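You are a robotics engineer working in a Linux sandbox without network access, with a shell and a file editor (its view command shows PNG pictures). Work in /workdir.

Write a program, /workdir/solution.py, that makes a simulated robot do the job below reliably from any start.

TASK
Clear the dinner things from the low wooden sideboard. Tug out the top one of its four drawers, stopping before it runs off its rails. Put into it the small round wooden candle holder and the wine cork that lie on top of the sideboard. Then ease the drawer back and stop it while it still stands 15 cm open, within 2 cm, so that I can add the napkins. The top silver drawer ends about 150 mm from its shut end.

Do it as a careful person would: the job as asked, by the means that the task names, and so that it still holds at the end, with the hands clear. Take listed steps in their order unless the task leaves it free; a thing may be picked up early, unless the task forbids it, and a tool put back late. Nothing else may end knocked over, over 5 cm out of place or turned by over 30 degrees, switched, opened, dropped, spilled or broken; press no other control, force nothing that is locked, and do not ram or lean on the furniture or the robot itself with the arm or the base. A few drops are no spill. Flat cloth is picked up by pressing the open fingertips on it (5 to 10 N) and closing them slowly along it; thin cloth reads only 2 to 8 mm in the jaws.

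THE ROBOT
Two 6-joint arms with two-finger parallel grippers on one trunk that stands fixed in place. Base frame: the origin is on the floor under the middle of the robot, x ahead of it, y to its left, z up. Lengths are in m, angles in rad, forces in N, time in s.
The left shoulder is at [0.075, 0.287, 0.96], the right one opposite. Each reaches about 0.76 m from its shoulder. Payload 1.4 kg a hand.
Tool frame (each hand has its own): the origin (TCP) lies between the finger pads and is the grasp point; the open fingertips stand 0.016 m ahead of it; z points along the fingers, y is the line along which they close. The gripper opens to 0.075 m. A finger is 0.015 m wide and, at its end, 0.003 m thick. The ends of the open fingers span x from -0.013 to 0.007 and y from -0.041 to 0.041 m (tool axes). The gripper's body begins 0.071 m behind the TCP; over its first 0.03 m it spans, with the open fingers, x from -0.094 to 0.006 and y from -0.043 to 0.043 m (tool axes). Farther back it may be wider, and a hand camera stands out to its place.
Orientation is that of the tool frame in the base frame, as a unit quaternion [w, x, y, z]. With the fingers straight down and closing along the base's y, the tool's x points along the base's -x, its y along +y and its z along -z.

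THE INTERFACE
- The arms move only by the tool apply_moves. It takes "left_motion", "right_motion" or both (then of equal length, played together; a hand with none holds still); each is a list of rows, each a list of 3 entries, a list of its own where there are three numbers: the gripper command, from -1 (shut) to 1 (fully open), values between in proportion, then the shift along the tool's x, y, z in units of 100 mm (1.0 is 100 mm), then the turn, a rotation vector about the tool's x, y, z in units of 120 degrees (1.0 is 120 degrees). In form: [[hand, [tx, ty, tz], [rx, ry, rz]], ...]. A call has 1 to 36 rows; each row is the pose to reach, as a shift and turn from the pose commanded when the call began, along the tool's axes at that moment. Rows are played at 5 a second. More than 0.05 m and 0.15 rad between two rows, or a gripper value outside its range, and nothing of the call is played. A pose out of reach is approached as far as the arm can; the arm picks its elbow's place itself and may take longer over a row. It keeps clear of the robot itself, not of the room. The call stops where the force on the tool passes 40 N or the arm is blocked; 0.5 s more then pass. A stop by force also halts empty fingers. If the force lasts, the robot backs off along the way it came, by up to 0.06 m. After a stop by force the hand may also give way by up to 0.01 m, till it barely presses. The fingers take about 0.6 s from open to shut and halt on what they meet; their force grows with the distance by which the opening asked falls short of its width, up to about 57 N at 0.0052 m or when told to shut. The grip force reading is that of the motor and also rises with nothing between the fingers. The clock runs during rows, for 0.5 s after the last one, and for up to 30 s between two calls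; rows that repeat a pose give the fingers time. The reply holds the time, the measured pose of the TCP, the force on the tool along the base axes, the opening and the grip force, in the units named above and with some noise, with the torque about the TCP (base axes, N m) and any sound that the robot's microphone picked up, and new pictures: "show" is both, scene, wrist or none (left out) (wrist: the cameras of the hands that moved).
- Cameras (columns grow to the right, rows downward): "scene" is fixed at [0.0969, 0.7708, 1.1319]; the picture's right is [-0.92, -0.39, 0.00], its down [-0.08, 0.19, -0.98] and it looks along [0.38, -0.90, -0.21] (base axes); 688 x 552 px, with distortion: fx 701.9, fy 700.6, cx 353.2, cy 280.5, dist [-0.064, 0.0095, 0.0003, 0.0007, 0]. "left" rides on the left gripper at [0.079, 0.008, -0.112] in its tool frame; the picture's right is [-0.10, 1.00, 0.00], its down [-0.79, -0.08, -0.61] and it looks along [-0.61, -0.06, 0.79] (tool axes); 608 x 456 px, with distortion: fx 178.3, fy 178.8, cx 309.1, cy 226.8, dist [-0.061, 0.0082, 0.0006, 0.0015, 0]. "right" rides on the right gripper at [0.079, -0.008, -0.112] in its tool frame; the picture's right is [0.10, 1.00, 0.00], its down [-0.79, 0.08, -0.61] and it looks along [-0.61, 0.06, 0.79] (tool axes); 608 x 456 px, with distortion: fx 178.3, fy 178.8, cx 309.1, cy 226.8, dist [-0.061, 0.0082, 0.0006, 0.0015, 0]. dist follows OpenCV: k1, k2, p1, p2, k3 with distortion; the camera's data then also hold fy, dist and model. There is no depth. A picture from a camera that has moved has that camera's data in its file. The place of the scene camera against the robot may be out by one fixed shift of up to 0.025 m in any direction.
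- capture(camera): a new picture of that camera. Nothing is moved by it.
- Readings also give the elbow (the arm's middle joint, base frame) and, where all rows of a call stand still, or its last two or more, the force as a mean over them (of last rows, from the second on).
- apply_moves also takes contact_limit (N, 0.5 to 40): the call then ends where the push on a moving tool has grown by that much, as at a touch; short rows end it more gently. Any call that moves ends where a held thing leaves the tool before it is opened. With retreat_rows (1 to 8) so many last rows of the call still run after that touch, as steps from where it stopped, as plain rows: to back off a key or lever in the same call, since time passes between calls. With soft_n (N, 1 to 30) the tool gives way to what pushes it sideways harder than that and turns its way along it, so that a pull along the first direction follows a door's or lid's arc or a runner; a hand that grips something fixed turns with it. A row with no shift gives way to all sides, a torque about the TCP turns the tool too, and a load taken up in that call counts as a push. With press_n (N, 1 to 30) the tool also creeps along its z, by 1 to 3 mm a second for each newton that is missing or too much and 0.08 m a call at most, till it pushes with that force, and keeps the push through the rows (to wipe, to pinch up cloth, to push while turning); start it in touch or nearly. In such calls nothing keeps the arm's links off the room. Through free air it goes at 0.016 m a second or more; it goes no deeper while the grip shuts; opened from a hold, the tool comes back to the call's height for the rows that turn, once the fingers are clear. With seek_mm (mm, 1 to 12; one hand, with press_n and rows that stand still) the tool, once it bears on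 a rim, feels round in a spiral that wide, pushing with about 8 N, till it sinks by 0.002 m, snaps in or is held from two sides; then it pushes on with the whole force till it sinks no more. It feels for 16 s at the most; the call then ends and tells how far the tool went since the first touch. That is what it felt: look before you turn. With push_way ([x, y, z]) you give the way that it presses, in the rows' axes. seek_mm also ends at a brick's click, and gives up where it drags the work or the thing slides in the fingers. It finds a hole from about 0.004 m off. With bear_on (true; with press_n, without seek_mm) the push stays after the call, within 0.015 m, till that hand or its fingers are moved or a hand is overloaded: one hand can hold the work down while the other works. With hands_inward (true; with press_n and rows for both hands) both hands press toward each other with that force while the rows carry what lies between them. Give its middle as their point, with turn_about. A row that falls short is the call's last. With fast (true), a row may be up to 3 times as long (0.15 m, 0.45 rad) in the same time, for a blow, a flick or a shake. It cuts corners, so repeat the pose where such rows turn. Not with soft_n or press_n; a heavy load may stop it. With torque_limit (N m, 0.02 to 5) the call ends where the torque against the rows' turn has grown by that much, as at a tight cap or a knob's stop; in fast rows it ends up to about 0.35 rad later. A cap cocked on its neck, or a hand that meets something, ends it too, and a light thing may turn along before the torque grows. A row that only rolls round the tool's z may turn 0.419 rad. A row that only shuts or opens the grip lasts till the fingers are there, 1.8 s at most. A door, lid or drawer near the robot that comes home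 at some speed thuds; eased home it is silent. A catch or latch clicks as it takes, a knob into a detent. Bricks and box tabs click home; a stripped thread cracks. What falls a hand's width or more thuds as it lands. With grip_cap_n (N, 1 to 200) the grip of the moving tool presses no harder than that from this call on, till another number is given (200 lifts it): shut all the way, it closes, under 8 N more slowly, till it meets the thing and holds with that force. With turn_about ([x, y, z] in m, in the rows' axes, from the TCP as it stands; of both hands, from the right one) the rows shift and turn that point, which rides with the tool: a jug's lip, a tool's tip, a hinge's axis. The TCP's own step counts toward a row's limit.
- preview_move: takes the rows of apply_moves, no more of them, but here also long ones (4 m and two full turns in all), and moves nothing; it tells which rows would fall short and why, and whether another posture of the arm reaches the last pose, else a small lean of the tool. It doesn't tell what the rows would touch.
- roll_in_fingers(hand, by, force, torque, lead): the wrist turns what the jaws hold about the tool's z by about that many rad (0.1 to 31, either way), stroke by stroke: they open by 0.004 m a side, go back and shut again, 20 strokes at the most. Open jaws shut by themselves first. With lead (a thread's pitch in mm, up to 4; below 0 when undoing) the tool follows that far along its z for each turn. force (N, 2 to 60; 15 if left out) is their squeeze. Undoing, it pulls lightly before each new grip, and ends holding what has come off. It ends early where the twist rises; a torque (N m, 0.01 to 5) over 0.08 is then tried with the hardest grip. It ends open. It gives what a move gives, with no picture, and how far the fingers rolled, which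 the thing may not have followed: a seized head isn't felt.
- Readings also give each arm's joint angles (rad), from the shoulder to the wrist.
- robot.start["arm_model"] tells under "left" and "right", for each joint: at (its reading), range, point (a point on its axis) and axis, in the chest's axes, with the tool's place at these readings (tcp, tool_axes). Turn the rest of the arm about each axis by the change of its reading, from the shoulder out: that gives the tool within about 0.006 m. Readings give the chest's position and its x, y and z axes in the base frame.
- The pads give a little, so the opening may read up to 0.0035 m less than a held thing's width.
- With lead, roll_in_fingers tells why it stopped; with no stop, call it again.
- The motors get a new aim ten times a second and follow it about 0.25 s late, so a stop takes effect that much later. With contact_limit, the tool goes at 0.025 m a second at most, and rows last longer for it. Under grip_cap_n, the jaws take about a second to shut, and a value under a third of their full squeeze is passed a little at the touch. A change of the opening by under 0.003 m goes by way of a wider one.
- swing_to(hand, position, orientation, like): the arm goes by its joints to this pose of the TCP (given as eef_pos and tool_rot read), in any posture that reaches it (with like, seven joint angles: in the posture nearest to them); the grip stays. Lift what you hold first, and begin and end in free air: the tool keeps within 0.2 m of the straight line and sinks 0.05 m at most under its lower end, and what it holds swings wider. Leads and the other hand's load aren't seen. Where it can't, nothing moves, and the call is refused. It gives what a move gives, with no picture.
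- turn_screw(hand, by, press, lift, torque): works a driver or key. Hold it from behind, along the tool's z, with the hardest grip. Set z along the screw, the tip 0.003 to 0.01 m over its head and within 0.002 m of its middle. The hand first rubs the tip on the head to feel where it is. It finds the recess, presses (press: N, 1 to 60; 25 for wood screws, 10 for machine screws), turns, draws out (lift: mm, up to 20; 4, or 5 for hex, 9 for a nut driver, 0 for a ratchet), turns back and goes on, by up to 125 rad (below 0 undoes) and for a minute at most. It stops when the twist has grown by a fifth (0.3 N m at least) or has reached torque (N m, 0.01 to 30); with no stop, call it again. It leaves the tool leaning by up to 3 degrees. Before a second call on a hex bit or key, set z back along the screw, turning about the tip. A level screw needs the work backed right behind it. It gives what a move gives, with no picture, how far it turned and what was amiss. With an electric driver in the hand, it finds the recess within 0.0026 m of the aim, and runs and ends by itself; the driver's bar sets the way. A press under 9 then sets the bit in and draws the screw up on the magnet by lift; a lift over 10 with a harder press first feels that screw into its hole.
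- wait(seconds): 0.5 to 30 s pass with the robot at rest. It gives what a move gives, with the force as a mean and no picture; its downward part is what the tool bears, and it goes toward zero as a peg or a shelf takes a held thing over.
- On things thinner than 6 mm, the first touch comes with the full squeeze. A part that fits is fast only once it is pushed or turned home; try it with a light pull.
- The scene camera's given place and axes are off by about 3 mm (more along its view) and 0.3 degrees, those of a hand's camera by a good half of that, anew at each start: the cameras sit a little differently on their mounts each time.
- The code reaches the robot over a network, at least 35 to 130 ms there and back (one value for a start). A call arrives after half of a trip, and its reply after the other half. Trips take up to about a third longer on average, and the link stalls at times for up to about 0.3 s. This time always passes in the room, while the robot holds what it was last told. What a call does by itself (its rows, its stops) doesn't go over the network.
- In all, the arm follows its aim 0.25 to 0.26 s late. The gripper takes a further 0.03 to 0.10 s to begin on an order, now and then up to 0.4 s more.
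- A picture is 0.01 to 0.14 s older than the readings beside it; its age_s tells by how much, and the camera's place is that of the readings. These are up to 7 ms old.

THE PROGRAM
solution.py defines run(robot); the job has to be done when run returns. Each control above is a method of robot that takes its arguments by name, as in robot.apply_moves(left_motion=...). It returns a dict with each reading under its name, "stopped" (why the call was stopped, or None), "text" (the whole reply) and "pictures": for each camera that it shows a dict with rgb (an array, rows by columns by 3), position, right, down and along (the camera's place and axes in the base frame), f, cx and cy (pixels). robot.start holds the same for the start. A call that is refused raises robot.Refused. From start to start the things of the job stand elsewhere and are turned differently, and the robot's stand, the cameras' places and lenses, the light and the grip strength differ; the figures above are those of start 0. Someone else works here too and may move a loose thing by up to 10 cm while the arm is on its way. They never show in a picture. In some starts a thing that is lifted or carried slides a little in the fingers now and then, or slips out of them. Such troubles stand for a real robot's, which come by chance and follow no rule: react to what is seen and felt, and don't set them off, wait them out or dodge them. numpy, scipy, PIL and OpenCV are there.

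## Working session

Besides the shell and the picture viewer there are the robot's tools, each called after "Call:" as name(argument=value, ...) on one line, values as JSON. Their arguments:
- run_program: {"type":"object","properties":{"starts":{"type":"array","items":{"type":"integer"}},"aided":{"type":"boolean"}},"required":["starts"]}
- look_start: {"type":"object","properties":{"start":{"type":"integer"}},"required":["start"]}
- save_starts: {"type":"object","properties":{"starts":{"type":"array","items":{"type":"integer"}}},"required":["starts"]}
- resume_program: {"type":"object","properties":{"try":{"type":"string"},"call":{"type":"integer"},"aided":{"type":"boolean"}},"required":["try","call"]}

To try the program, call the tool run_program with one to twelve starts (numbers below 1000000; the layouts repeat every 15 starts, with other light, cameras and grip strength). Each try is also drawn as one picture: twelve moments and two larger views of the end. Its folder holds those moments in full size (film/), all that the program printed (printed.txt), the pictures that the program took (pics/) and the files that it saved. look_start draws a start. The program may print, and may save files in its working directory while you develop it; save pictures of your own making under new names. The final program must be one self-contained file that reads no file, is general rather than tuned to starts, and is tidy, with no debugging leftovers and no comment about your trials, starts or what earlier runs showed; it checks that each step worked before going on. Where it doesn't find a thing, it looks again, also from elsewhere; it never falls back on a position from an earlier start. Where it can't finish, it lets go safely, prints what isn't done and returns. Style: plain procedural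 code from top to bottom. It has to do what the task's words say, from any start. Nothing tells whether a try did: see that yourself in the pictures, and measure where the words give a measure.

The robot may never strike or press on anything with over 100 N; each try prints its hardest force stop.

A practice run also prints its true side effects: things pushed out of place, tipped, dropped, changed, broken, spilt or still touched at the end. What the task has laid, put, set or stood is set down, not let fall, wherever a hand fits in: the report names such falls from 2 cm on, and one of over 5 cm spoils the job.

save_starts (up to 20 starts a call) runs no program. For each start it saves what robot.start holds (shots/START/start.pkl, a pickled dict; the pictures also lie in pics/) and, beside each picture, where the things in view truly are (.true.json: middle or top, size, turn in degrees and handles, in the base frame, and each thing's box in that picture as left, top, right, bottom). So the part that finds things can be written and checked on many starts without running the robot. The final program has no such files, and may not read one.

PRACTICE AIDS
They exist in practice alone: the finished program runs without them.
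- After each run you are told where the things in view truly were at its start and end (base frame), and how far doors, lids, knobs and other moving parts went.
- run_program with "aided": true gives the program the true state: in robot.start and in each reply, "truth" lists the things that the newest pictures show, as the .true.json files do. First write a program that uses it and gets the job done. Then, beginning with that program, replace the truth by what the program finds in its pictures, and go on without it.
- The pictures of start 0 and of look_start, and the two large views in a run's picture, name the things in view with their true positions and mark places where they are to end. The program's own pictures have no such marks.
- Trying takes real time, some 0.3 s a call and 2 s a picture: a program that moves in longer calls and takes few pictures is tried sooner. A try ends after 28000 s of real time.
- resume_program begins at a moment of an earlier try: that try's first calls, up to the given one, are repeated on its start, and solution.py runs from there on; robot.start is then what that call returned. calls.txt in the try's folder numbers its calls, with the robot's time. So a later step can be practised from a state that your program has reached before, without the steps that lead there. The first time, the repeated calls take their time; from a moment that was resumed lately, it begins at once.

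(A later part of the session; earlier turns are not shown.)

```bash
cd /workdir && sed -n 1,420p main.py
```

```text
"""Open the sideboard's top drawer, put the candle holder and the cork in, leave it 15 cm open.

All places are in the room frame: the base frame turned square to the sideboard, x into its front.
The arms' readings are off by some degrees, so each hand picture is first squared to the room's
straight edges, and each hand measures with its own camera what it is about to touch.
"""
import cv2
import numpy as np
from scipy.spatial.transform import Rotation

X, Y, Z = np.eye(3)
SIDE = {"left": 1, "right": -1}

# The robot.
FULL_OPENING = 0.075
FINGERTIP = 0.016            # ahead of the TCP
HAND_CAMERA = {hand: np.array([0.086, 0.009 * side, -0.122]) for hand, side in SIDE.items()}
ARM_LENGTH = 0.5155          # from shoulder to wrist, stretched
NEAREST_BAR_X = 0.217        # a hand on the bar still clears the robot's bench here

# The sideboard, measured from the middle of the top drawer's bar.
BAR_HEIGHT = 0.75            # over the floor
BAR_HALF = 0.11
BAR_RADIUS = 0.006
NEXT_BAR = -0.15 * Z
TOP_Z, TOP_EDGE_X = 0.075, 0.025
TOP_AREA = np.array([[0.015, -0.305], [0.38, 0.32]])
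DRAWER_FLOOR_Z, DRAWER_FRONT_X, DRAWER_HALF = -0.058, 0.07, 0.255

# The job. The rails end at 0.31 m.
WIDE_OPEN = 0.26
FINAL_OPEN = 0.15

# Each thing is a cylinder; its tone is brightness, redness and colour strength (see tones_of).
THINGS = {
    "candle holder": {"radius": 0.0205, "height": 0.0235, "glossy": True, "may_lie": False, "faintest": 0.135,
                      "lit": (0.42, 0.131, 0.575), "backlit": (0.25, 0.07, 0.12), "spread": (0.137, 0.026, 0.147)},
    "wine cork": {"radius": 0.0118, "height": 0.0385, "glossy": False, "may_lie": True, "faintest": 0.185,
                  "lit": (0.68, 0.017, 0.555), "backlit": (0.3, 0.0, 0.44), "spread": (0.22, 0.021, 0.06)},
}
SEEN = 1.0                   # the least score of a thing that counts as seen
SEEN_WELL = 1.35
BAR_SEEN = 0.3


class GiveUp(Exception):
    """A step that the rest depends on could not be done."""


# ---------------------------------------------------------------- geometry

def unit(vectors):
    return vectors / (np.linalg.norm(vectors, axis=-1, keepdims=True) + 1e-12)


def span(half, step):
    count = round(half / step)
    return np.arange(-count, count + 1) * step


def grid(*axes):
    return np.stack(np.meshgrid(*axes, indexing="ij"), -1).reshape(-1, len(axes))


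def attitude(heading, tilt, roll=0.0):
    """Tool axes for fingers leaning by tilt from straight down toward the heading (degrees)."""
    angles = np.stack(np.broadcast_arrays(heading, 180 - tilt, roll), -1)
    return Rotation.from_euler("ZYZ", angles, degrees=True).as_matrix()


def climb(score, start, steps):
    """Pattern search for the best score near start; each row of steps is one way to move."""
    moves = grid(*[[-1, -0.5, 0, 0.5, 1]] * len(steps)) @ steps
    for scale in (1, 1, 0.5, 0.2):
        tries = start + scale * moves
        values = score(tries)
        start = tries[np.argmax(values)]
    return start, float(values.max())


# ---------------------------------------------------------------- pictures

def straight_edges(picture, on_hand):
    """For each straight edge: the normal of its plane of sight (base axes), length and doubt."""
    height, width = picture["rgb"].shape[:2]
    f, cx, cy = picture["f"], picture["cx"], picture["cy"]
    lens = np.array([[f, 0, cx], [0, picture["fy"], cy], [0, 0, 1]])
    ideal = np.array([[f, 0, cx + 50], [0, f, cy + 50], [0, 0, 1]])
    us, vs = cv2.initUndistortRectifyMap(lens, np.array(picture["dist"], float), None, ideal,
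                                         (width + 100, height + 100), cv2.CV_32FC1)
    green = cv2.remap(np.ascontiguousarray(picture["rgb"][..., 1]), us, vs, cv2.INTER_LINEAR)
    found = cv2.createLineSegmentDetector(cv2.LSD_REFINE_STD, 0.8, 0.6, 1.0).detect(green)[0]
    if found is None:
        raise GiveUp("a camera shows nothing")
    ends = found.reshape(-1, 2, 2)
    length = np.linalg.norm(ends[:, 0] - ends[:, 1], axis=1)
    column, row = np.clip(ends.mean(1), 0, [width + 99, height + 99]).astype(int).T
    u, v = us[row, column], vs[row, column]
    keep = (length > 14) & (u > 4) & (u < width - 5) & (v > 4) & (v < height - 5)
    if on_hand:
        down_the_gripper = (v - cy) / f + 0.18
        gripper_half = np.minimum(0.8, 0.35 + 1.1 * down_the_gripper)
        keep &= (down_the_gripper < 0) | (np.abs(u - cx) / f > gripper_half)
    rays = unit(np.concatenate([ends[keep] - ideal[:2, 2], np.full((keep.sum(), 2, 1), f)], 2))
    normals = np.cross(rays[:, 0], rays[:, 1])
    doubt = 0.003 + 0.35 / np.sqrt(length[keep] * np.linalg.norm(normals, axis=1) * f)
    axes = np.array([picture["right"], picture["down"], picture["along"]])
    return unit(normals) @ axes, length[keep], doubt


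def squareness(turns, edges, slack):
    """For each rotation vector: the length of the edges that it lays along x, y or z."""
    normals, length, doubt = edges
    misfit = np.abs(Rotation.from_rotvec(turns).as_matrix() @ normals.T).min(1)
    return np.exp(-0.5 * misfit ** 2 / (doubt ** 2 + slack ** 2)) @ length


def room_axes(pictures):
    """The turn from the base frame to the room frame."""
    edges = {name: straight_edges(picture, name in SIDE) for name, picture in pictures.items()}
    pooled = [np.concatenate(part) for part in zip(*edges.values())]
    turns = np.radians(span(40, 1))[:, None] * Z
    turns = turns[np.argmax(squareness(turns, pooled, 0.04))] + np.radians(span(5, 0.1))[:, None] * Z
    return Rotation.from_rotvec(turns[np.argmax(squareness(turns, edges["scene"], 0))]).as_matrix()


def tones_of(picture):
    """Brightness, redness and colour strength, with the grey gripper as the white balance."""
    rgb = cv2.GaussianBlur(picture["rgb"].astype(np.float32), (0, 0), 0.6) + 8
    column, row, size = int(picture["cx"]), int(picture["cy"]), int(picture["f"] / 5)
    grey = rgb[row + 3 * size:row + 6 * size, column - size:column + size].mean((0, 1))
    red, green, blue = np.log(rgb / grey).transpose(2, 0, 1)
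    bright = rgb[..., 1] / np.percentile(rgb[::4, ::4, 1], 92)
    redness = (red - green) - 0.5 * (green - blue) + 0.19 * (bright - 0.6)
    strength = (red - blue) + 0.43 * (bright - 0.6)
    return np.dstack([bright, redness, strength]).astype(np.float32)


def squared_view(picture, room, tcp, last_skew, drift):
    """A hand picture with its camera turned about the TCP till the room's edges run true.

    That turn, the skew, is expected within about drift degrees of the last one.
    """
    normals, length, doubt = straight_edges(picture, True)
    normals, drift = normals @ room.T, np.radians(drift)
    last = Rotation.from_matrix(last_skew).as_rotvec()
    changes = grid(*[span(2.4, 0.4)] * 3)
    fit = squareness(last + drift * changes, (normals, length, doubt), 0.25 * drift)
    turn = last + drift * changes[np.argmax(fit * np.exp(-0.04 * (changes ** 2).sum(1)))]
    for scale in (4, 4, 3, 3, 2, 2, 2, 2):
        turned = Rotation.from_rotvec(turn).apply(normals)
        nearest = np.eye(3)[np.abs(turned).argmin(1)]
        misfit, slope = (turned * nearest).sum(1), np.cross(turned, nearest)
        weighted = slope.T / (doubt * (1 + (misfit / (scale * doubt)) ** 2)) ** 2
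        turn = turn - np.linalg.solve(weighted @ slope + np.eye(3) / drift ** 2,
                                      weighted @ misfit + (turn - last) / drift ** 2)
    skew = Rotation.from_rotvec(turn).as_matrix()
    axes = np.array([picture["right"], picture["down"], picture["along"]]) @ room.T @ skew.T
    eye = tcp + skew @ (room @ picture["position"] - tcp)
    return dict(picture, axes=axes, eye=eye, skew=skew, tones=tones_of(picture))


def project(view, points):
    local = (points - view["eye"]) @ view["axes"].T
    x, y = np.moveaxis(np.clip(local[..., :2] / np.maximum(local[..., 2:], 1e-4), -3, 3), -1, 0)
    k1, k2, p1, p2, k3 = view["dist"]
    rr = x * x + y * y
    gain = 1 + rr * (k1 + rr * (k2 + rr * k3))
    u = view["f"] * (x * gain + 2 * p1 * x * y + p2 * (rr + 2 * x * x)) + view["cx"]
    v = view["fy"] * (y * gain + p1 * (rr + 2 * y * y) + 2 * p2 * x * y) + view["cy"]
    return np.where(rr < 6, u, -1).astype(np.float32), v.astype(np.float32)


def sample(view, points):
    """The tones at an (n, k, 3) array of points, and which of them lie in the picture."""
    u, v = project(view, points)
    height, width = view["tones"].shape[:2]
    inside = (u > 1) & (u < width - 2) & (v > 1) & (v < height - 2)
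    parts = [cv2.remap(view["tones"], u[i:i + 30000], v[i:i + 30000], cv2.INTER_LINEAR)
             for i in range(0, len(u), 30000)]
    return np.concatenate(parts), inside


# ---------------------------------------------------------------- finding things

def bar_score(view, middles):
    """How well a pale bar with bent ends stands out from wood or floor at each of these places."""
    bend = 0.014
    angle = np.radians(np.r_[-80, -60, -40, np.zeros(14), 40, 60, 80])[:, None]
    straight = np.r_[-1, -1, -1, np.linspace(-1, 1, 14), 1, 1, 1][:, None] * (BAR_HALF - bend)
    line = middles[:, None] + (straight + bend * np.sin(angle)) * Y + bend * (1 - np.cos(angle)) * X
    sight = line - view["eye"]
    across = unit(np.cross(sight, np.cos(angle) * Y + np.sin(angle) * X))
    blur = 1.2 * np.linalg.norm(sight, axis=2, keepdims=True) / view["f"]
    edges = []
    for way in (across, -across):
        inner, _ = sample(view, line + way * np.maximum(0.7 * BAR_RADIUS - blur, 0))
        outer, inside = sample(view, line + way * (BAR_RADIUS + blur))
        edges.append(np.maximum((inner - outer) @ [1, 0, -1], 0) * inside)
    return np.tanh(np.sqrt(edges[0] * edges[1]) / 0.6).mean(1)


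def find_bar(view, guess, slack, shut):
    """The middle of the top bar within slack (x, y, z) of the guess, or None.

    While the drawer is shut, the bar under it is fitted along with it, which fixes the distance.
    """
    def score(middles):
        value = bar_score(view, middles)
        if shut:
            value = 0.6 * value + 0.4 * bar_score(view, middles + NEXT_BAR)
        return value / (1 + 0.1 * (((middles - guess) / np.maximum(slack, 0.001)) ** 2).sum(1))

    tries = guess + grid(span(slack[0], 0.004), span(slack[1], 0.01), span(slack[2], 0.004))
    start = tries[np.argmax(score(tries))]
    along = unit((start - view["eye"]) * (X + Z))
    steps = [0.008 * along, 0.003 * np.cross(along, Y)] if slack[2] else [0.004 * X]
    middle, value = climb(score, start, np.array(steps + [0.006 * Y]))
    trace("bar", middle, "guess", guess, round(value, 2))
    return middle if value > BAR_SEEN else None


def likeness(tones, thing):
    """From 0 to 1: how near these tones come to the thing's, anywhere between lit and backlit."""
    off = (tones - thing["lit"]) / thing["spread"]
    to_shade = np.subtract(thing["backlit"], thing["lit"]) / thing["spread"]
    shade = np.clip(off @ to_shade / (to_shade @ to_shade + 1), 0, 1)
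    return np.exp(-0.5 * (((off - shade[..., None] * to_shade) ** 2).sum(-1) + shade ** 2))


def thing_scores(view, thing, middles, axes, slack=0.0):
    """How well the thing fits the picture at each of these middles and axes, in two scores.

    The first goes mostly by its outline and places it; the second, by its tone too, tells it apart.
    """
    bevel = 0.002
    radius, half = thing["radius"] - bevel, thing["height"] / 2 - bevel
    sight, axis = (middles - view["eye"])[:, None], axes[:, None]
    side = unit(np.cross(axis, sight))
    lengthwise = np.linspace(-0.9, 0.9, 6)[:, None] * half * axis
    angle = np.radians(np.linspace(35, 145, 6))[:, None]
    points, normals = [], []
    for sign in (-1, 1):
        points.append(sign * radius * side + lengthwise)
        normals.append(np.broadcast_to(sign * side, lengthwise.shape))
        # A glossy end face blends in with the sideboard: its near rim is the edge that shows.
        end_shows = (-sign * (sight * axis).sum(2, keepdims=True) > half) & (not thing["glossy"])
        out = np.cross(side, axis) * np.where(end_shows, 1, -1)
        rim = sign * half * axis + radius * (np.cos(angle) * side + np.sin(angle) * out)
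        normal = unit(np.cross(np.cos(angle) * out - np.sin(angle) * side, sight + rim))
        points.append(rim)
        normals.append(normal * np.sign((normal * rim).sum(2, keepdims=True)))
    points, normals = np.concatenate(points, 1), np.concatenate(normals, 1)
    outline = middles[:, None] + points + bevel * normals
    blur = np.maximum(1.3 * np.linalg.norm(sight, axis=2, keepdims=True) / view["f"], slack)
    inner, _ = sample(view, outline - blur * normals)
    outer, inside = sample(view, outline + blur * normals)
    body, _ = sample(view, middles[:, None] + 0.6 * points[:, ::2])
    around, _ = sample(view, outline[:, ::2] + (blur + 0.003) * normals[:, ::2])
    step = np.linalg.norm((inner - outer).reshape(-1, 8, 3, 3).mean(2) * [1.6, 2, 1.2], axis=2)
    edge = np.exp(np.log(step / (step + 0.2) + 0.05).mean(1))
    tone, apart = likeness(body, thing).mean(1), 1 - 0.7 * likeness(around, thing).mean(1)
    return inside.all(1) * edge * np.array([np.sqrt(tone), tone * apart / thing["faintest"]])


def sightings(view, thing, area, ground):
    """The likeliest places of the thing, best first, on a surface at about this height.

    The area is given by its low and its high (x, y) corner.
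    """
    spots = grid(*[np.arange(low, high + 0.001, 0.004) for low, high in area.T])
    found = []
    for lying in ([False, True] if thing["may_lie"] else [False]):
        rise = thing["radius"] if lying else thing["height"] / 2

        def axes_of(tries):
            turn = tries[:, 3:]
            return np.cos(turn) * X + np.sin(turn) * Y if lying else np.ones_like(turn) * Z

        def scores(tries, slack=0.0):
            odds = (0.75 if lying else 1) / (1 + 0.03 * ((tries[:, 2] - rise - ground) / 0.006) ** 2)
            within = ((tries[:, :2] > area[0] - 0.002) & (tries[:, :2] < area[1] + 0.002)).all(1)
            return within * odds * thing_scores(view, thing, tries[:, :3], axes_of(tries), slack)

        middles = np.concatenate([np.c_[spots, np.full(len(spots), ground + rise + off)]
                                  for off in span(0.012, 0.004)])
        tones, inside = sample(view, middles[:, None] + 0.006 * np.array([Y, -Y, Z, -Z]))
        likely = middles[np.argsort(-(likeness(tones, thing) * inside).mean(1))[:1500 if lying else 6000]]
        turns = np.radians(np.arange(0, 180, 20)) if lying else [0]
        tries = np.concatenate([np.c_[likely, np.full(len(likely), turn)] for turn in turns])
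        values = scores(tries, 0.003)[1]
        rays = unit(tries[:, :3] - view["eye"])
        for _ in range(3):
            index = np.argmax(values)
            along = rays[index]
            side = unit(np.cross(Z, along))
            steps = np.zeros((4, 4))
            steps[:3, :3] = 0.008 * along, 0.0015 * side, 0.0015 * np.cross(along, side)
            steps[3, 3] = 0.2
            close_by = tries[index] + grid(span(6, 1), span(4, 1), span(5, 1)) @ steps[:3]
            start = close_by[np.argmax(scores(close_by, 0.0015)[0])]
            fit, _ = climb(lambda fits: scores(fits)[0], start, steps if lying else steps[:3])
            found.append({"score": scores(fit[None])[1, 0], "foot": fit[:3] - rise * Z,
                          "lying": lying, "axis": axes_of(fit[None])[0]})
            values[np.linalg.norm(np.cross(tries[:, :3] - view["eye"], along), axis=1) < 0.012] = 0
    return sorted(found, key=lambda seen: -seen["score"])


def area_round(foot, half, limits):
    return np.clip(foot[:2] + [[-half], [half]], *limits)


def clutter_at(view, spots, radius):
    """How much of a disc at each spot on the drawer's pale floor is covered by something."""
    disc = grid(span(1.2, 0.15), span(1.2, 0.1), [0])
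    weight = np.maximum(1.25 - np.linalg.norm(disc, axis=1), 0)
    tones, inside = sample(view, spots[:, None] + radius * disc)
    mark = tones[..., 2] - tones[..., 0]
    bare = np.percentile(mark[inside], 40) if inside.any() else 0
    return np.where(inside, np.clip((mark - bare) / 0.2, 0, 1), 0.5) @ weight / weight.sum()


# ---------------------------------------------------------------- moving

def pose(job, hand):
    reply = job["reply"]
    w, x, y, z = reply[hand + "_tool_rot"]
    return job["room"] @ reply[hand + "_eef_pos"], job["room"] @ Rotation.from_quat([x, y, z, w]).as_matrix()


def opening(job, hand):
    return job["reply"][hand + "_gripper_width"]


def shoulder(job, hand):
    """Where the arm's upright first axis meets the height of its shoulder."""
    return job["room"] @ [0.06, 0.3 * SIDE[hand], 0.96]


def stretch(job, hand, tcp, axes):
    """The distance from shoulder to wrist that this pose (or each of these poses) takes."""
    axes = job["skew"][hand].T @ axes
    fingers = axes[..., 2]
    joint = tcp - 0.1666 * fingers - 0.044 * axes[..., 0] - shoulder(job, hand)
    outward = unit(joint * (X + Y))
    link = unit((fingers * outward).sum(-1, keepdims=True) * outward + fingers * Z)
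    return np.linalg.norm(joint - 0.074 * link - 0.02 * outward, axis=-1)


def rein_in_aim(job, hand):
    """The robot drops what it can't reach of a command: keep the noted aim near the reading."""
    (aim, aim_axes), (place, axes) = job["aim"][hand], pose(job, hand)
    turned = Rotation.from_matrix(axes.T @ aim_axes).magnitude() > 0.06
    job["aim"][hand] = place + np.clip(aim - place, -0.007, 0.007), axes if turned else aim_axes


def move(job, paths, step=0.035, rest=1):
    """Lead each hand through its list of (place, tool axes); False if the robot stopped early."""
    tracks = {hand: [job["aim"][hand]] for hand in paths}
    for leg in zip(*paths.values()):
        changes = []
        for hand, (place, axes) in zip(paths, leg):
            excess = max(stretch(job, hand, place, axes) - ARM_LENGTH, 0)
            place = place - 1.1 * excess * unit((place - shoulder(job, hand)) * (X + Y))
            start, start_axes = tracks[hand][-1]
            turn = Rotation.from_matrix(start_axes.T @ job["skew"][hand].T @ axes).as_rotvec()
            changes.append((hand, start, start_axes, place - start, turn))
        count = 1 + int(max(max(np.linalg.norm(shift) / step, np.linalg.norm(turn) / 0.14)
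                            for _, _, _, shift, turn in changes))
        for hand, start, start_axes, shift, turn in changes:
            tracks[hand] += [(start + shift * part, start_axes @ Rotation.from_rotvec(turn * part).as_matrix())
                             for part in np.arange(1, count + 1) / count]
    tracks = {hand: track[1:] + track[-1:] * rest for hand, track in tracks.items()}
    for first in range(0, max(map(len, tracks.values())), 36):
        motions = {}
        for hand, track in tracks.items():
            start, start_axes = job["aim"][hand]
            grip = float(np.clip(2 * job["jaws"][hand] / FULL_OPENING - 1, -1, 1))
            motions[hand + "_motion"] = [
                [grip, (start_axes.T @ (place - start) / 0.1).tolist(),
                 (Rotation.from_matrix(start_axes.T @ axes).as_rotvec(degrees=True) / 120).tolist()]
                for place, axes in track[first:first + 36]]
        job["reply"] = job["robot"].apply_moves(**motions)
        for hand, track in tracks.items():
            job["aim"][hand] = pose(job, hand) if job["reply"]["stopped"] else track[first:first + 36][-1]
            if hand + " hand out of reach" in job["reply"]["text"]:
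                rein_in_aim(job, hand)
            trace_move(job, hand)
        if job["reply"]["stopped"]:
            return False
    return True


def nudge(job, hand, place, axes, step=0.012):
    """Move so that the reading, not the command, ends at this place."""
    trail = np.clip(job["aim"][hand][0] - pose(job, hand)[0], -0.015, 0.015)
    return move(job, {hand: [(place + trail, axes)]}, step, rest=2)


def shift(job, hand, by, step=0.02, rest=1):
    place, axes = job["aim"][hand]
    return move(job, {hand: [(place + by, job["skew"][hand] @ axes)]}, step, rest)


def feel_down(job, hand):
    """Go down in small steps till the hand no longer follows; how far the aim went on after that."""
    step, stalled = 0.005, 0
    for _ in range(50):
        before = pose(job, hand)[0][2]
        if not shift(job, hand, -step * Z, 0.003):
            return 0.0
        stalled = stalled + 1 if before - pose(job, hand)[0][2] < 0.35 * step else 0
        if stalled == 2:
            break
    return stalled * step


def set_jaws(job, hand, width):
    job["jaws"][hand] = width
    shift(job, hand, np.zeros(3), rest=4)
```

```bash
cd /workdir && sed -n 420,910p main.py
```

```text
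    shift(job, hand, np.zeros(3), rest=4)


def look(job, hand):
    job["reply"] = {**job["reply"], **job["robot"].capture(camera=hand)}
    place = pose(job, hand)[0]
    last = job["looked_from"].get(hand)
    drift = 3.5 if last is None else min(0.3 + 3 * np.linalg.norm(place - last), 1.0)
    view = squared_view(job["reply"]["pictures"][hand], job["room"], place, job["skew"][hand], drift)
    job["skew"][hand], job["looked_from"][hand] = view["skew"], place
    trace_look(job, hand, view)
    return view


def rest_pose(job, hand, heading=-5, tilt=22):
    side = SIDE[hand]
    return job["room"] @ [0.3, 0.26 * side, 1.04], job["room"] @ attitude(heading * side, tilt)


def go_to_rest(job, *hands):
    """Up first, then back to where a hand is clear of everything and sees the drawers."""
    paths = {}
    for hand in hands:
        place, axes = job["aim"][hand]
        if np.linalg.norm(place - rest_pose(job, hand)[0]) > 0.01:
            lifted = place + max(BAR_HEIGHT + TOP_Z + 0.09 - place[2], 0) * Z
            paths[hand] = [(lifted, job["skew"][hand] @ axes), rest_pose(job, hand)]
    if paths and not move(job, paths):
        raise GiveUp("a hand was blocked on its way back")
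    for hand in paths:
        rein_in_aim(job, hand)


def other(hand):
    return "left" if hand == "right" else "right"


# ---------------------------------------------------------------- the drawer

def find_sideboard(job):
    """Find the shut top bar from afar with both hands, then once more from close by."""
    job["jaws"] = {hand: 0.004 for hand in SIDE}
    for heading, tilt in ((-5, 22), (-20, 35), (15, 30)):
        move(job, {hand: [rest_pose(job, hand, heading, tilt)] for hand in SIDE})
        bars = {hand: find_bar(look(job, hand), np.array([0.58, 0, BAR_HEIGHT]), (0.26, 0.35, 0), True)
                for hand in SIDE}
        if all(bar is not None for bar in bars.values()) and np.linalg.norm(bars["left"] - bars["right"]) < 0.06:
            break
    else:
        raise GiveUp("the top drawer's handle was not found")
    job["bar_from_rest"] = bars
    job["bar"] = dict(bars)
    move(job, {hand: [survey_pose(job, hand)] for hand in SIDE})
    for hand in SIDE:
        bar = find_bar(look(job, hand), bars[hand], (0.04, 0.03, 0.036), True)
        if bar is not None:
            job["bar"][hand] = bar


def room_behind(job, bar):
    """How much nearer to the robot's bench a hand on the bar may come from here."""
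    return (job["room"].T @ bar)[0] - NEAREST_BAR_X


def bar_attitude(job, hand, bar):
    """The fingers slant in under the top's edge, and stand upright near the robot's bench."""
    return attitude(0, np.interp(room_behind(job, bar), [0.01, 0.23], [0, 45]), 90 * SIDE[hand])


def bar_jaws(job, bar):
    return np.interp(room_behind(job, bar), [0.01, 0.13], [0.03, 0.04])


def holds_bar(job, hand):
    return 0.006 < opening(job, hand) < 0.016


def let_go_of_bar(job, hand):
    place, axes = pose(job, hand)
    axes = job["skew"][hand] @ axes
    move(job, {hand: [(place, axes)]}, 0.005)
    set_jaws(job, hand, bar_jaws(job, place))
    move(job, {hand: [(place - 0.03 * axes[:, 2], axes)]}, 0.01, rest=0)
    move(job, {hand: [(place - 0.12 * axes[:, 2], axes)]})


def grip_bar(job, hand):
    """Take hold of the top bar, wherever the drawer now stands."""
    go_to_rest(job, other(hand))
    shut = job["open"] < 0.01
    for distance, slack in ((0.06, 0.02), (0.09, 0.03), (0.05, 0.04), (0.12, 0.04)):
        bar = job["bar"][hand] - job["open"] * X + job["bar_offset"]
        axes = bar_attitude(job, hand, bar)
        job["jaws"][hand] = bar_jaws(job, bar)
        before = bar - distance * axes[:, 2]
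        above = before + (BAR_HEIGHT + TOP_Z + 0.09 - before[2]) * Z - 0.05 * axes[0, 2] * X
        if not move(job, {hand: [(above, axes), (before - 0.03 * axes[:, 2], axes), (before, axes)]}):
            continue
        bar = find_bar(look(job, hand), bar, (slack, slack, slack if shut else 0), shut)
        if bar is None:
            continue
        if nudge(job, hand, bar - 0.025 * axes[:, 2], axes) and nudge(job, hand, bar, axes, 0.008):
            set_jaws(job, hand, 0)
            if holds_bar(job, hand):
                return
        let_go_of_bar(job, hand)
    raise GiveUp("the top drawer's handle could not be gripped")


def slide_drawer(job, goal):
    """Grip the bar, slide the drawer till it stands this far open, and let go."""
    hand = "left" if (job["room"].T @ sum(job["bar"].values()))[1] > -0.04 else "right"
    for _ in range(3):
        grip_bar(job, hand)
        start, start_open = pose(job, hand)[0], job["open"]
        end = start + (start_open - goal) * X
        places = np.linspace(start, end + max(-room_behind(job, end), 0) * X, 5)[1:]
        free = move(job, {hand: [(place, bar_attitude(job, hand, place)) for place in places]}, 0.011, rest=2)
        for _ in range(3):
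            short = max(end[0] - pose(job, hand)[0][0], -room_behind(job, job["aim"][hand][0]))
            if free and holds_bar(job, hand) and 0.003 < abs(short) < 0.035:
                free = shift(job, hand, short * X, 0.004, rest=2)
        place, held = pose(job, hand)[0], holds_bar(job, hand)
        let_go_of_bar(job, hand)
        if held:
            job["open"] = start_open + start[0] - place[0]
            job["bar_offset"] = place + job["open"] * X - job["bar"][hand]
            trace("open by reading", job["open"])
        else:
            measure_drawer(job)
        if abs(job["open"] - goal) < 0.025:
            return
    raise GiveUp("the drawer does not slide to %.0f mm" % (1000 * goal))


def measure_drawer(job):
    """See how far the drawer stands open, from where the shut bar was first seen."""
    go_to_rest(job, *SIDE)
    job["jaws"] = {hand: 0.004 for hand in SIDE}
    for tilt in (22, 8):
        move(job, {hand: [rest_pose(job, hand, tilt=tilt)] for hand in SIDE}, rest=3)
        found = []
        for hand, shut_bar in job["bar_from_rest"].items():
            bar = find_bar(look(job, hand), shut_bar - 0.15 * X, (0.17, 0.02, 0), False)
            if bar is not None:
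                found.append(shut_bar[0] - bar[0])
        trace("open by sight", found)
        if found and np.ptp(found) < 0.03:
            job["open"] = max(float(np.mean(found)), 0)
            return
    raise GiveUp("the drawer's handle is no longer to be seen")


def open_drawer(job):
    slide_drawer(job, min(WIDE_OPEN, room_behind(job, job["bar"]["left"]) - 0.018))


def ease_drawer_back(job):
    for _ in range(3):
        slide_drawer(job, FINAL_OPEN)
        measure_drawer(job)
        if abs(job["open"] - FINAL_OPEN) < 0.011:
            return
    raise GiveUp("the drawer stands %.0f mm open" % (1000 * job["open"]))


# ---------------------------------------------------------------- picking up

def survey_pose(job, hand, forward=0.0, heading=-10):
    bar = job["bar"][hand]
    place = np.array([bar[0] - 0.01 + forward, bar[1] / 2 + 0.15 * SIDE[hand], BAR_HEIGHT + TOP_Z + 0.125])
    return place, attitude(heading * SIDE[hand], 42)


def seen_on_top(job, hand, view, name, area):
    """Sightings in this area of the top; area and feet are measured from the shut bar."""
    bar = job["bar"][hand]
    found = sightings(view, THINGS[name], bar[:2] + area, bar[2] + TOP_Z)
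    return [dict(seen, foot=seen["foot"] - bar) for seen in found]


def survey(job, names):
    """Look over the top with both hands and note where these things stand, from the shut bar."""
    job["on_top"] = {}
    for forward, heading in ((0, -10), (0.06, 10), (-0.05, -25)):
        job["jaws"] = {hand: 0.004 for hand in SIDE}
        move(job, {hand: [survey_pose(job, hand, forward, heading)] for hand in SIDE})
        views = {hand: look(job, hand) for hand in SIDE}
        for name in names:
            for hand in SIDE:
                for seen in seen_on_top(job, hand, views[hand], name, TOP_AREA)[:3]:
                    area = area_round(seen["foot"], 0.02, TOP_AREA)
                    second = seen_on_top(job, other(hand), views[other(hand)], name, area)[0]
                    trace_seen(job, "survey %s %.2f" % (hand, second["score"]), name, seen, hand)
                    score = seen["score"] ** 0.55 * second["score"] ** 0.45
                    if score > job["on_top"].get(name, {"score": SEEN})["score"]:
                        job["on_top"][name] = dict(seen, score=score)
        if len(job["on_top"]) == len(names):
            return


def lack(value, enough, least):
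    """A cost that grows from 0 to 10 as the value sinks from enough to least, and then bars it."""
    return 10 * (np.maximum(enough - value, 0) / (enough - least)) ** 2 + 100 * (value < least)


def plan_grasp(job, hand, name, near=None):
    """The cheapest grasp that the arm reaches with the fingers and the hand camera clear.

    Far things take a flat hand, whose camera then hangs low: over the top or before its edge.
    """
    thing, seen = THINGS[name], job["on_top"][name]
    foot = job["bar"][hand] + seen["foot"]
    outward = foot - shoulder(job, hand)
    top = 2 * thing["radius"] if seen["lying"] else thing["height"]
    tip_heights = [0.008] if seen["lying"] else np.arange(0.009, top - 0.008, 0.004)
    swing, tilt, roll, tip_height, past = grid(
        span(50 if seen["lying"] else 25, 5), np.arange(36, 82, 2), span(20 if top > 0.03 else 5, 5),
        tip_heights, [0.003, 0.006, 0.01, 0.014]).T
    heading = np.degrees(np.arctan2(outward[1], outward[0])) + swing
    axes = attitude(heading, tilt, roll)
    forward = unit(axes[:, :, 2] * (X + Y))
    tcp = foot + past[:, None] * forward + tip_height[:, None] * Z - FINGERTIP * axes[:, :, 2]

    corners = grid([-1, 0, 1], [-1, 1], [-1, 0, 1]) @ [[0.79, 0, 0.61], Y, [-0.61, 0, 0.79]]
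    camera = tcp[:, None] + (HAND_CAMERA[hand] + 0.011 * corners) @ axes.transpose(0, 2, 1)
    camera_room = np.maximum(job["bar"][hand][0] + TOP_EDGE_X - camera[..., 0], camera[..., 2] - foot[2]).min(1)
    finger_room = tip_height - 0.006 * np.abs(axes[:, 2, 0]) - 0.04 * np.abs(axes[:, 2, 1])
    spare = ARM_LENGTH - stretch(job, hand, tcp, axes)

    cost = (((tilt - 44) / 15) ** 2 + (swing / 20) ** 2 + (roll / 10) ** 2 + (3 * tip_height / top - 1) ** 2
            + lack(past, 0.014, 0.002) * 2 + lack(camera_room, 0.018, 0.003) + lack(finger_room, 0.003, 0.001)
            + lack(spare, 0.008, -0.004) + 100 * (spare < 0))
    width = np.full(len(cost), 2 * thing["radius"])
    if seen["lying"]:
        askew = np.degrees(np.arccos(np.abs(forward @ seen["axis"])))
        cost += (np.minimum(askew, 1.5 * (90 - askew)) / 8) ** 2
        width[askew > 54] = thing["height"]
    for other_name, neighbour in job["on_top"].items():
        if other_name != name:
            offset = job["bar"][hand] + neighbour["foot"] - foot
            along, across = forward @ offset, np.abs(np.cross(forward, offset)[:, 2])
            from_fingers = np.hypot(np.maximum(np.abs(along + 0.015) - 0.03, 0), np.maximum(across - 0.045, 0))
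            from_lane = np.hypot(np.maximum(along, 0), np.maximum(across - 0.025, 0))
            room = np.minimum(from_fingers, from_lane) - THINGS[other_name]["radius"]
            cost += 3 * lack(np.maximum(room, -0.01), 0.015, -0.011)
    if near is not None:
        cost += ((axes - near) ** 2).sum((1, 2)) / 0.02
    best = np.argmin(cost)
    trace("plan", hand, name, "cost %.1f swing %d tilt %d roll %d tip %.3f past %.3f cam %.3f spare %.3f" % tuple(a[best] for a in (cost, swing, tilt, roll, tip_height, past, camera_room, spare)))
    return {"cost": cost[best], "hand": hand, "name": name, "tcp": tcp[best], "axes": axes[best],
            "forward": forward[best], "foot": foot, "tilt": tilt[best], "width": width[best]}


def still_there(job, grasp, names, reach):
    """Note where the reaching hand now sees these things; False if the one to grasp has gone."""
    hand, view, before = grasp["hand"], look(job, grasp["hand"]), job["on_top"][grasp["name"]]
    for name in names:
        seen = seen_on_top(job, hand, view, name, area_round(job["on_top"][name]["foot"], reach, TOP_AREA))[0]
        trace_seen(job, "close " + hand, name, seen, hand)
        if seen["score"] > (SEEN if name == grasp["name"] else SEEN_WELL):
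            job["on_top"][name] = seen
        elif name == grasp["name"]:
            del job["on_top"][name]
            return False
    now = job["on_top"][grasp["name"]]
    return now["lying"] == before["lying"] and np.linalg.norm(now["foot"] - before["foot"]) < 0.03


def viewpoint(grasp, back, up):
    """The pose this far behind and over the grasp, or higher if the camera would be under the top."""
    camera = grasp["tcp"] + grasp["axes"] @ HAND_CAMERA[grasp["hand"]]
    up = max(up, grasp["foot"][2] + 0.008 + 0.4 * up - camera[2])
    return grasp["tcp"] - back * grasp["forward"] + up * Z, grasp["axes"]


def pick_up(job, grasp):
    """Close in on the thing look by look and grip it; the grasp as made, or None."""
    hand, name = grasp["hand"], grasp["name"]
    go_to_rest(job, other(hand))
    job["jaws"][hand] = FULL_OPENING
    way_in = [viewpoint(grasp, 0.1, 0.1), viewpoint(grasp, 0.045, 0.042)]
    ready = move(job, {hand: way_in}, 0.03) and still_there(job, grasp, list(job["on_top"]), 0.13)
    if ready:
        grasp = plan_grasp(job, hand, name, grasp["axes"])
        ready = nudge(job, hand, *viewpoint(grasp, 0.012, 0.008)) and still_there(job, grasp, [name], 0.13)
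    if ready:
        grasp = plan_grasp(job, hand, name, grasp["axes"])
        for _ in range(3):
            off = grasp["tcp"] - pose(job, hand)[0]
            if np.linalg.norm(off) < 0.004 or not nudge(job, hand, grasp["tcp"], grasp["axes"], 0.008):
                break
        set_jaws(job, hand, 0)
        if abs(opening(job, hand) - grasp["width"]) < 0.007:
            place, axes = pose(job, hand)
            return dict(grasp, tcp=place, axes=job["skew"][hand] @ axes)
        set_jaws(job, hand, FULL_OPENING)
    shift(job, hand, 0.1 * Z - 0.04 * grasp["forward"], 0.025)
    return None


def plan_touch(job, hand, name):
    """The pose with the shut fingertips on top of the thing, rolled so the camera is off to a side."""
    thing, seen = THINGS[name], job["on_top"][name]
    foot = job["bar"][hand] + seen["foot"]
    outward = foot - shoulder(job, hand)
    swing, tilt, roll, past = grid(span(20, 5), np.arange(56, 71, 2), [-90, 90], [-0.6, -0.3, 0, 0.3]).T
    axes = attitude(np.degrees(np.arctan2(outward[1], outward[0])) + swing, tilt, roll)
    forward = unit(outward * (X + Y))
    top = 2 * thing["radius"] if seen["lying"] else thing["height"]
    tcp = foot + top * Z + past[:, None] * thing["radius"] * forward - FINGERTIP * axes[:, :, 2]
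    spare = ARM_LENGTH - stretch(job, hand, tcp, axes)
    cost = ((tilt - 56) / 8) ** 2 + lack(past, 0.3, -0.7) + lack(spare, 0.008, -0.004)
    best = np.argmin(cost)
    trace("touch", hand, name, "cost %.1f swing %d tilt %d roll %d past %.1f spare %.3f" % tuple(a[best] for a in (cost, swing, tilt, roll, past, spare)))
    return {"cost": cost[best], "hand": hand, "name": name, "tcp": tcp[best], "axes": axes[best],
            "forward": forward, "foot": foot}


def draw_nearer(job, touch):
    """Press lightly on a thing that stands too far off for a grasp and slide it toward the arm."""
    hand, name = touch["hand"], touch["name"]
    go_to_rest(job, other(hand))
    job["jaws"][hand] = 0.002
    if move(job, {hand: [viewpoint(touch, 0.1, 0.1), viewpoint(touch, 0.01, 0.035)]}, 0.03):
        if still_there(job, touch, [name], 0.13):
            touch = plan_touch(job, hand, name)
            if nudge(job, hand, *viewpoint(touch, 0, 0.012)) and feel_down(job, hand):
                shift(job, hand, -0.07 * touch["forward"], 0.006)
            shift(job, hand, 0.05 * Z, 0.015)
            still_there(job, touch, [name], 0.13)
    shift(job, hand, 0.06 * Z - 0.04 * touch["forward"], 0.025)


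# ---------------------------------------------------------------- putting in

def holds_thing(job, hand):
    return opening(job, hand) > 0.012


def spot_costs(job, hand, spots, forward):
    """A cost for each spot where the hand would crowd the drawer's wall or what was put in before."""
    spots = spots - job["bar"][hand]
    cost = 10.0 * (np.abs(spots[:, 1] - 0.16 * forward[1]) > DRAWER_HALF - 0.015)
    for foot in job["in_drawer"].values():
        offset = (foot - spots) * (X + Y)
        along = np.clip(offset @ forward, -0.16, 0)
        cost += 10 * np.maximum(1 - np.linalg.norm(offset - along[:, None] * forward, axis=1) / 0.055, 0)
    return cost


def set_down(job, hand):
    """Lower what the hand holds till it stands, and let go; False if the hand was empty."""
    pressed = feel_down(job, hand) if holds_thing(job, hand) else 0
    if not holds_thing(job, hand):
        return False
    shift(job, hand, 0.75 * pressed * Z, 0.004, rest=0)
    set_jaws(job, hand, opening(job, hand) + 0.018)
    return True


def put_in(job, grasp):
    """Carry the gripped thing low over the top, down into the drawer, and set it on a bare spot.

    Gives that spot, from the shut bar, or None if the thing did not get there in the hand.
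    """
    hand, bar = grasp["hand"], job["bar"][grasp["hand"]]
    axes = attitude(-68 * SIDE[hand], min(grasp["tilt"], 0.5 * grasp["tilt"] + 23, 52))
    forward = unit(axes[:, 2] * (X + Y))
    to_tcp = axes @ grasp["axes"].T @ (grasp["tcp"] - grasp["foot"])
    middle = bar + [(DRAWER_FRONT_X - job["open"] + TOP_EDGE_X) / 2, 0, DRAWER_FLOOR_Z]
    spots = middle + span(0.16, 0.005)[:, None] * Y
    wish = middle - 0.025 * SIDE[hand] * Y
    spot = spots[np.argmin(spot_costs(job, hand, spots, forward) + np.linalg.norm(spots - wish, axis=1))]

    lifted = grasp["tcp"] + 0.022 * Z - 0.008 * grasp["forward"]
    to_edge = max(lifted[0] - bar[0] - TOP_EDGE_X, 0) / max(grasp["forward"][0], 0.5)
    over = spot + to_tcp + (TOP_Z - DRAWER_FLOOR_Z) * Z
    way = [(lifted, grasp["axes"]), (lifted - to_edge * grasp["forward"] + 0.005 * Z, grasp["axes"]),
           (over, axes), (spot + to_tcp + 0.04 * Z, axes)]
    if move(job, {hand: way}, 0.03) and holds_thing(job, hand):
        spots = spot + grid(span(0.008, 0.004), span(0.06, 0.002), [0])
        clutter = clutter_at(look(job, hand), spots, 0.022)
        spot = spots[np.argmin(clutter + spot_costs(job, hand, spots, forward) + np.linalg.norm(spots - spot, axis=1))]
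        trace("spot", spot, "clutter", clutter.min(), clutter.max())
        if nudge(job, hand, spot + to_tcp + 0.025 * Z, axes):
            nudge(job, hand, spot + to_tcp + 0.012 * Z, axes)
    if not set_down(job, hand):
        return None
    foot = pose(job, hand)[0] - to_tcp
    trace("release", foot, "floor", middle[2])
    shift(job, hand, 0.05 * Z, 0.015)
    return foot - bar if foot[2] < middle[2] + 0.04 else None


def seen_in_drawer(job, hand, name, foot=None):
    """Look for the thing on the drawer's floor, or only round this foot, and note where it is."""
    bar, thing, view = job["bar"][hand], THINGS[name], look(job, hand)
    area = np.array([[DRAWER_FRONT_X - job["open"], -DRAWER_HALF], [0.1, DRAWER_HALF]])
    guises, enough = [thing], SEEN_WELL
    if foot is not None:
        area, guises, enough = area_round(foot, 0.035, area), [thing, dict(thing, lit=thing["backlit"])], SEEN
    seen = max((sightings(view, guise, bar[:2] + area, bar[2] + DRAWER_FLOOR_Z)[0] for guise in guises),
               key=lambda sighting: sighting["score"])
    trace_seen(job, "drawer " + hand, name, dict(seen, foot=seen["foot"] - bar), hand)
    if seen["score"] > enough:
        job["in_drawer"][name] = seen["foot"] - bar
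    return name in job["in_drawer"]


def search_drawer(job, name):
    """Look down into the drawer, from either side, for a thing that slipped from the hand."""
    for hand, side in SIDE.items():
        go_to_rest(job, other(hand))
        job["jaws"][hand] = 0.004
        place = job["bar"][hand] + [(DRAWER_FRONT_X - job["open"]) / 2, -0.03 * side, TOP_Z + 0.03]
        if move(job, {hand: [(place, attitude(-68 * side, 10))]}) and seen_in_drawer(job, hand, name):
            return


def clear_the_top(job):
    for _ in range(10):
        left_over = [name for name in THINGS if name not in job["in_drawer"]]
        if any(name not in job["on_top"] for name in left_over):
            survey(job, left_over)
            for name in left_over:
                if name not in job["on_top"]:
                    search_drawer(job, name)
        grasps = [plan_grasp(job, hand, name) for name in job["on_top"] for hand in SIDE]
        grasps = [grasp for grasp in grasps if grasp["cost"] < 100]
        if not grasps:
            return
        # The taller thing is the more easily knocked over in the drawer, so it rather goes last.
        grasp = pick_up(job, min(grasps, key=lambda plan: plan["cost"] + 200 * THINGS[plan["name"]]["height"]))
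        if grasp:
            hand, name = grasp["hand"], grasp["name"]
            del job["on_top"][name]
            foot = put_in(job, grasp)
            if foot is not None:
                seen_in_drawer(job, hand, name, foot)
            shift(job, hand, max(BAR_HEIGHT + TOP_Z + 0.1 - pose(job, hand)[0][2], 0) * Z, 0.03)


# ---------------------------------------------------------------- the job

def stand_down(job):
    """Set down or let go of whatever the hands hold, and take them clear."""
    try:
        for hand in SIDE:
            if job["jaws"][hand] == 0 and holds_bar(job, hand):
                let_go_of_bar(job, hand)
            elif job["jaws"][hand] == 0:
                set_down(job, hand)
            go_to_rest(job, hand)
    except (GiveUp, job["robot"].Refused) as trouble:
        print("Not done: the hands are not clear (%s)." % trouble)


def run(robot):
    job = {
        "robot": robot,
        "reply": robot.start,
        "room": room_axes(robot.start["pictures"]),
        "skew": {hand: np.eye(3) for hand in SIDE},   # from a tool's read axes to its true ones
        "looked_from": {},
        "open": 0.0,
        "bar_offset": np.zeros(3),                    # from where the bar was seen to where it was felt
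        "on_top": {},
        "in_drawer": {},
    }
    job["aim"] = {hand: pose(job, hand) for hand in SIDE}
    job["jaws"] = {hand: opening(job, hand) for hand in SIDE}
    try:
        find_sideboard(job)
        survey(job, list(THINGS))
        open_drawer(job)
        clear_the_top(job)
        ease_drawer_back(job)
        print("The top drawer stands %.0f mm open." % (1000 * job["open"]))
    except (GiveUp, robot.Refused) as trouble:
        stand_down(job)
        print("Not done: the top drawer is not left 150 mm open (%s)." % trouble)
    for name in THINGS:
        if name in job["in_drawer"]:
            print("The %s is in the drawer." % name)
        elif name in job["on_top"]:
            print("Not done: the %s is still on the sideboard." % name)
        else:
            print("Not done: the %s was not seen in the drawer." % name)
```

Call:
run_program(starts=[31,34,42,39], aided=true)

```text
start 31: the program ran to its end; ended at 31 s after 21 calls; force stops 0; side effects: none; picture: runs/010_start31/film.png
truly, at the start (base frame, m): top silver drawer middle [0.636, 0.05, 0.707], slid to 0.0 (shut 0.0, open 0.31); candle holder middle [0.688, -0.157, 0.838], turned -118.0 degrees; wine cork middle [0.631, 0.059, 0.845], turned 28.0 degrees
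truly, at the end (base frame, m): top silver drawer middle [0.636, 0.05, 0.707], slid to 0.0 (shut 0.0, open 0.31); candle holder middle [0.634, -0.119, 0.838], turned -117.0 degrees; wine cork middle [0.631, 0.059, 0.845], turned 28.0 degrees
truly, parts that move: top silver drawer slides from 0 (shut) to 310 (open) mm: 0 at the start, 0 to 0 on the way, 0 at the end; third silver drawer slides from 0 (shut) to 310 (open) mm: 0 at the start, 0 to 0 on the way, 0 at the end
Not done: the top drawer is not left 150 mm open (test).
Not done: the candle holder is still on the sideboard.
Not done: the wine cork is still on the sideboard.

start 34: the program ran to its end; ended at 36 s after 24 calls; force stops 0; side effects: none; picture: runs/010_start34/film.png
truly, at the start (base frame, m): top silver drawer middle [0.786, -0.05, 0.707], slid to 0.0 (shut 0.0, open 0.31); candle holder middle [0.705, -0.108, 0.838], turned -167.0 degrees; wine cork middle [0.694, 0.119, 0.845], turned -173.0 degrees
truly, at the end (base frame, m): top silver drawer middle [0.786, -0.05, 0.707], slid to 0.0 (shut 0.0, open 0.31); candle holder middle [0.652, -0.073, 0.838], turned -167.0 degrees; wine cork middle [0.694, 0.119, 0.845], turned -173.0 degrees
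truly, parts that move: top silver drawer slides from 0 (shut) to 310 (open) mm: 0 at the start, 0 to 0 on the way, 0 at the end; third silver drawer slides from 0 (shut) to 310 (open) mm: 0 at the start, 0 to 0 on the way, 0 at the end
Not done: the top drawer is not left 150 mm open (test).
Not done: the candle holder is still on the sideboard.
Not done: the wine cork is still on the sideboard.

start 42: the program ran to its end; ended at 36 s after 23 calls; force stops 0; side effects: none; picture: runs/010_start42/film.png
truly, at the start (base frame, m): top silver drawer middle [0.786, -0.05, 0.707], slid to 0.0 (shut 0.0, open 0.31); candle holder middle [0.718, -0.074, 0.838], turned 107.0 degrees; wine cork middle [0.754, 0.013, 0.845], turned 108.0 degrees
truly, at the end (base frame, m): top silver drawer middle [0.786, -0.05, 0.707], slid to 0.0 (shut 0.0, open 0.31); candle holder middle [0.663, -0.043, 0.838], turned 106.0 degrees; wine cork middle [0.754, 0.013, 0.845], turned 108.0 degrees
truly, parts that move: top silver drawer slides from 0 (shut) to 310 (open) mm: 0 at the start, 0 to 0 on the way, 0 at the end; monday lid turns from 0 (shut) to 120 (open) degrees: -0 at the start, -0 to -0 on the way, -0 at the end; third silver drawer slides from 0 (shut) to 310 (open) mm: 0 at the start, 0 to 0 on the way, 0 at the end
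Not done: the top drawer is not left 150 mm open (test).
Not done: the candle holder is still on the sideboard.
Not done: the wine cork is still on the sideboard.

start 39: the program ran to its end; ended at 35 s after 23 calls; force stops 0; side effects: none; picture: runs/010_start39/film.png
truly, at the start (base frame, m): top silver drawer middle [0.786, 0.0, 0.707], slid to 0.0 (shut 0.0, open 0.31); candle holder middle [0.704, -0.045, 0.838], turned -175.0 degrees; wine cork middle [0.735, 0.122, 0.845], turned 0.0 degrees
truly, at the end (base frame, m): top silver drawer middle [0.786, 0.0, 0.707], slid to 0.0 (shut 0.0, open 0.31); candle holder middle [0.644, -0.015, 0.838], turned -175.0 degrees; wine cork middle [0.735, 0.122, 0.845], turned 0.0 degrees
truly, parts that move: top silver drawer slides from 0 (shut) to 310 (open) mm: 0 at the start, 0 to 0 on the way, 0 at the end; third silver drawer slides from 0 (shut) to 310 (open) mm: 0 at the start, 0 to 0 on the way, 0 at the end
Not done: the top drawer is not left 150 mm open (test).
Not done: the candle holder is still on the sideboard.
Not done: the wine cork is still on the sideboard.
```

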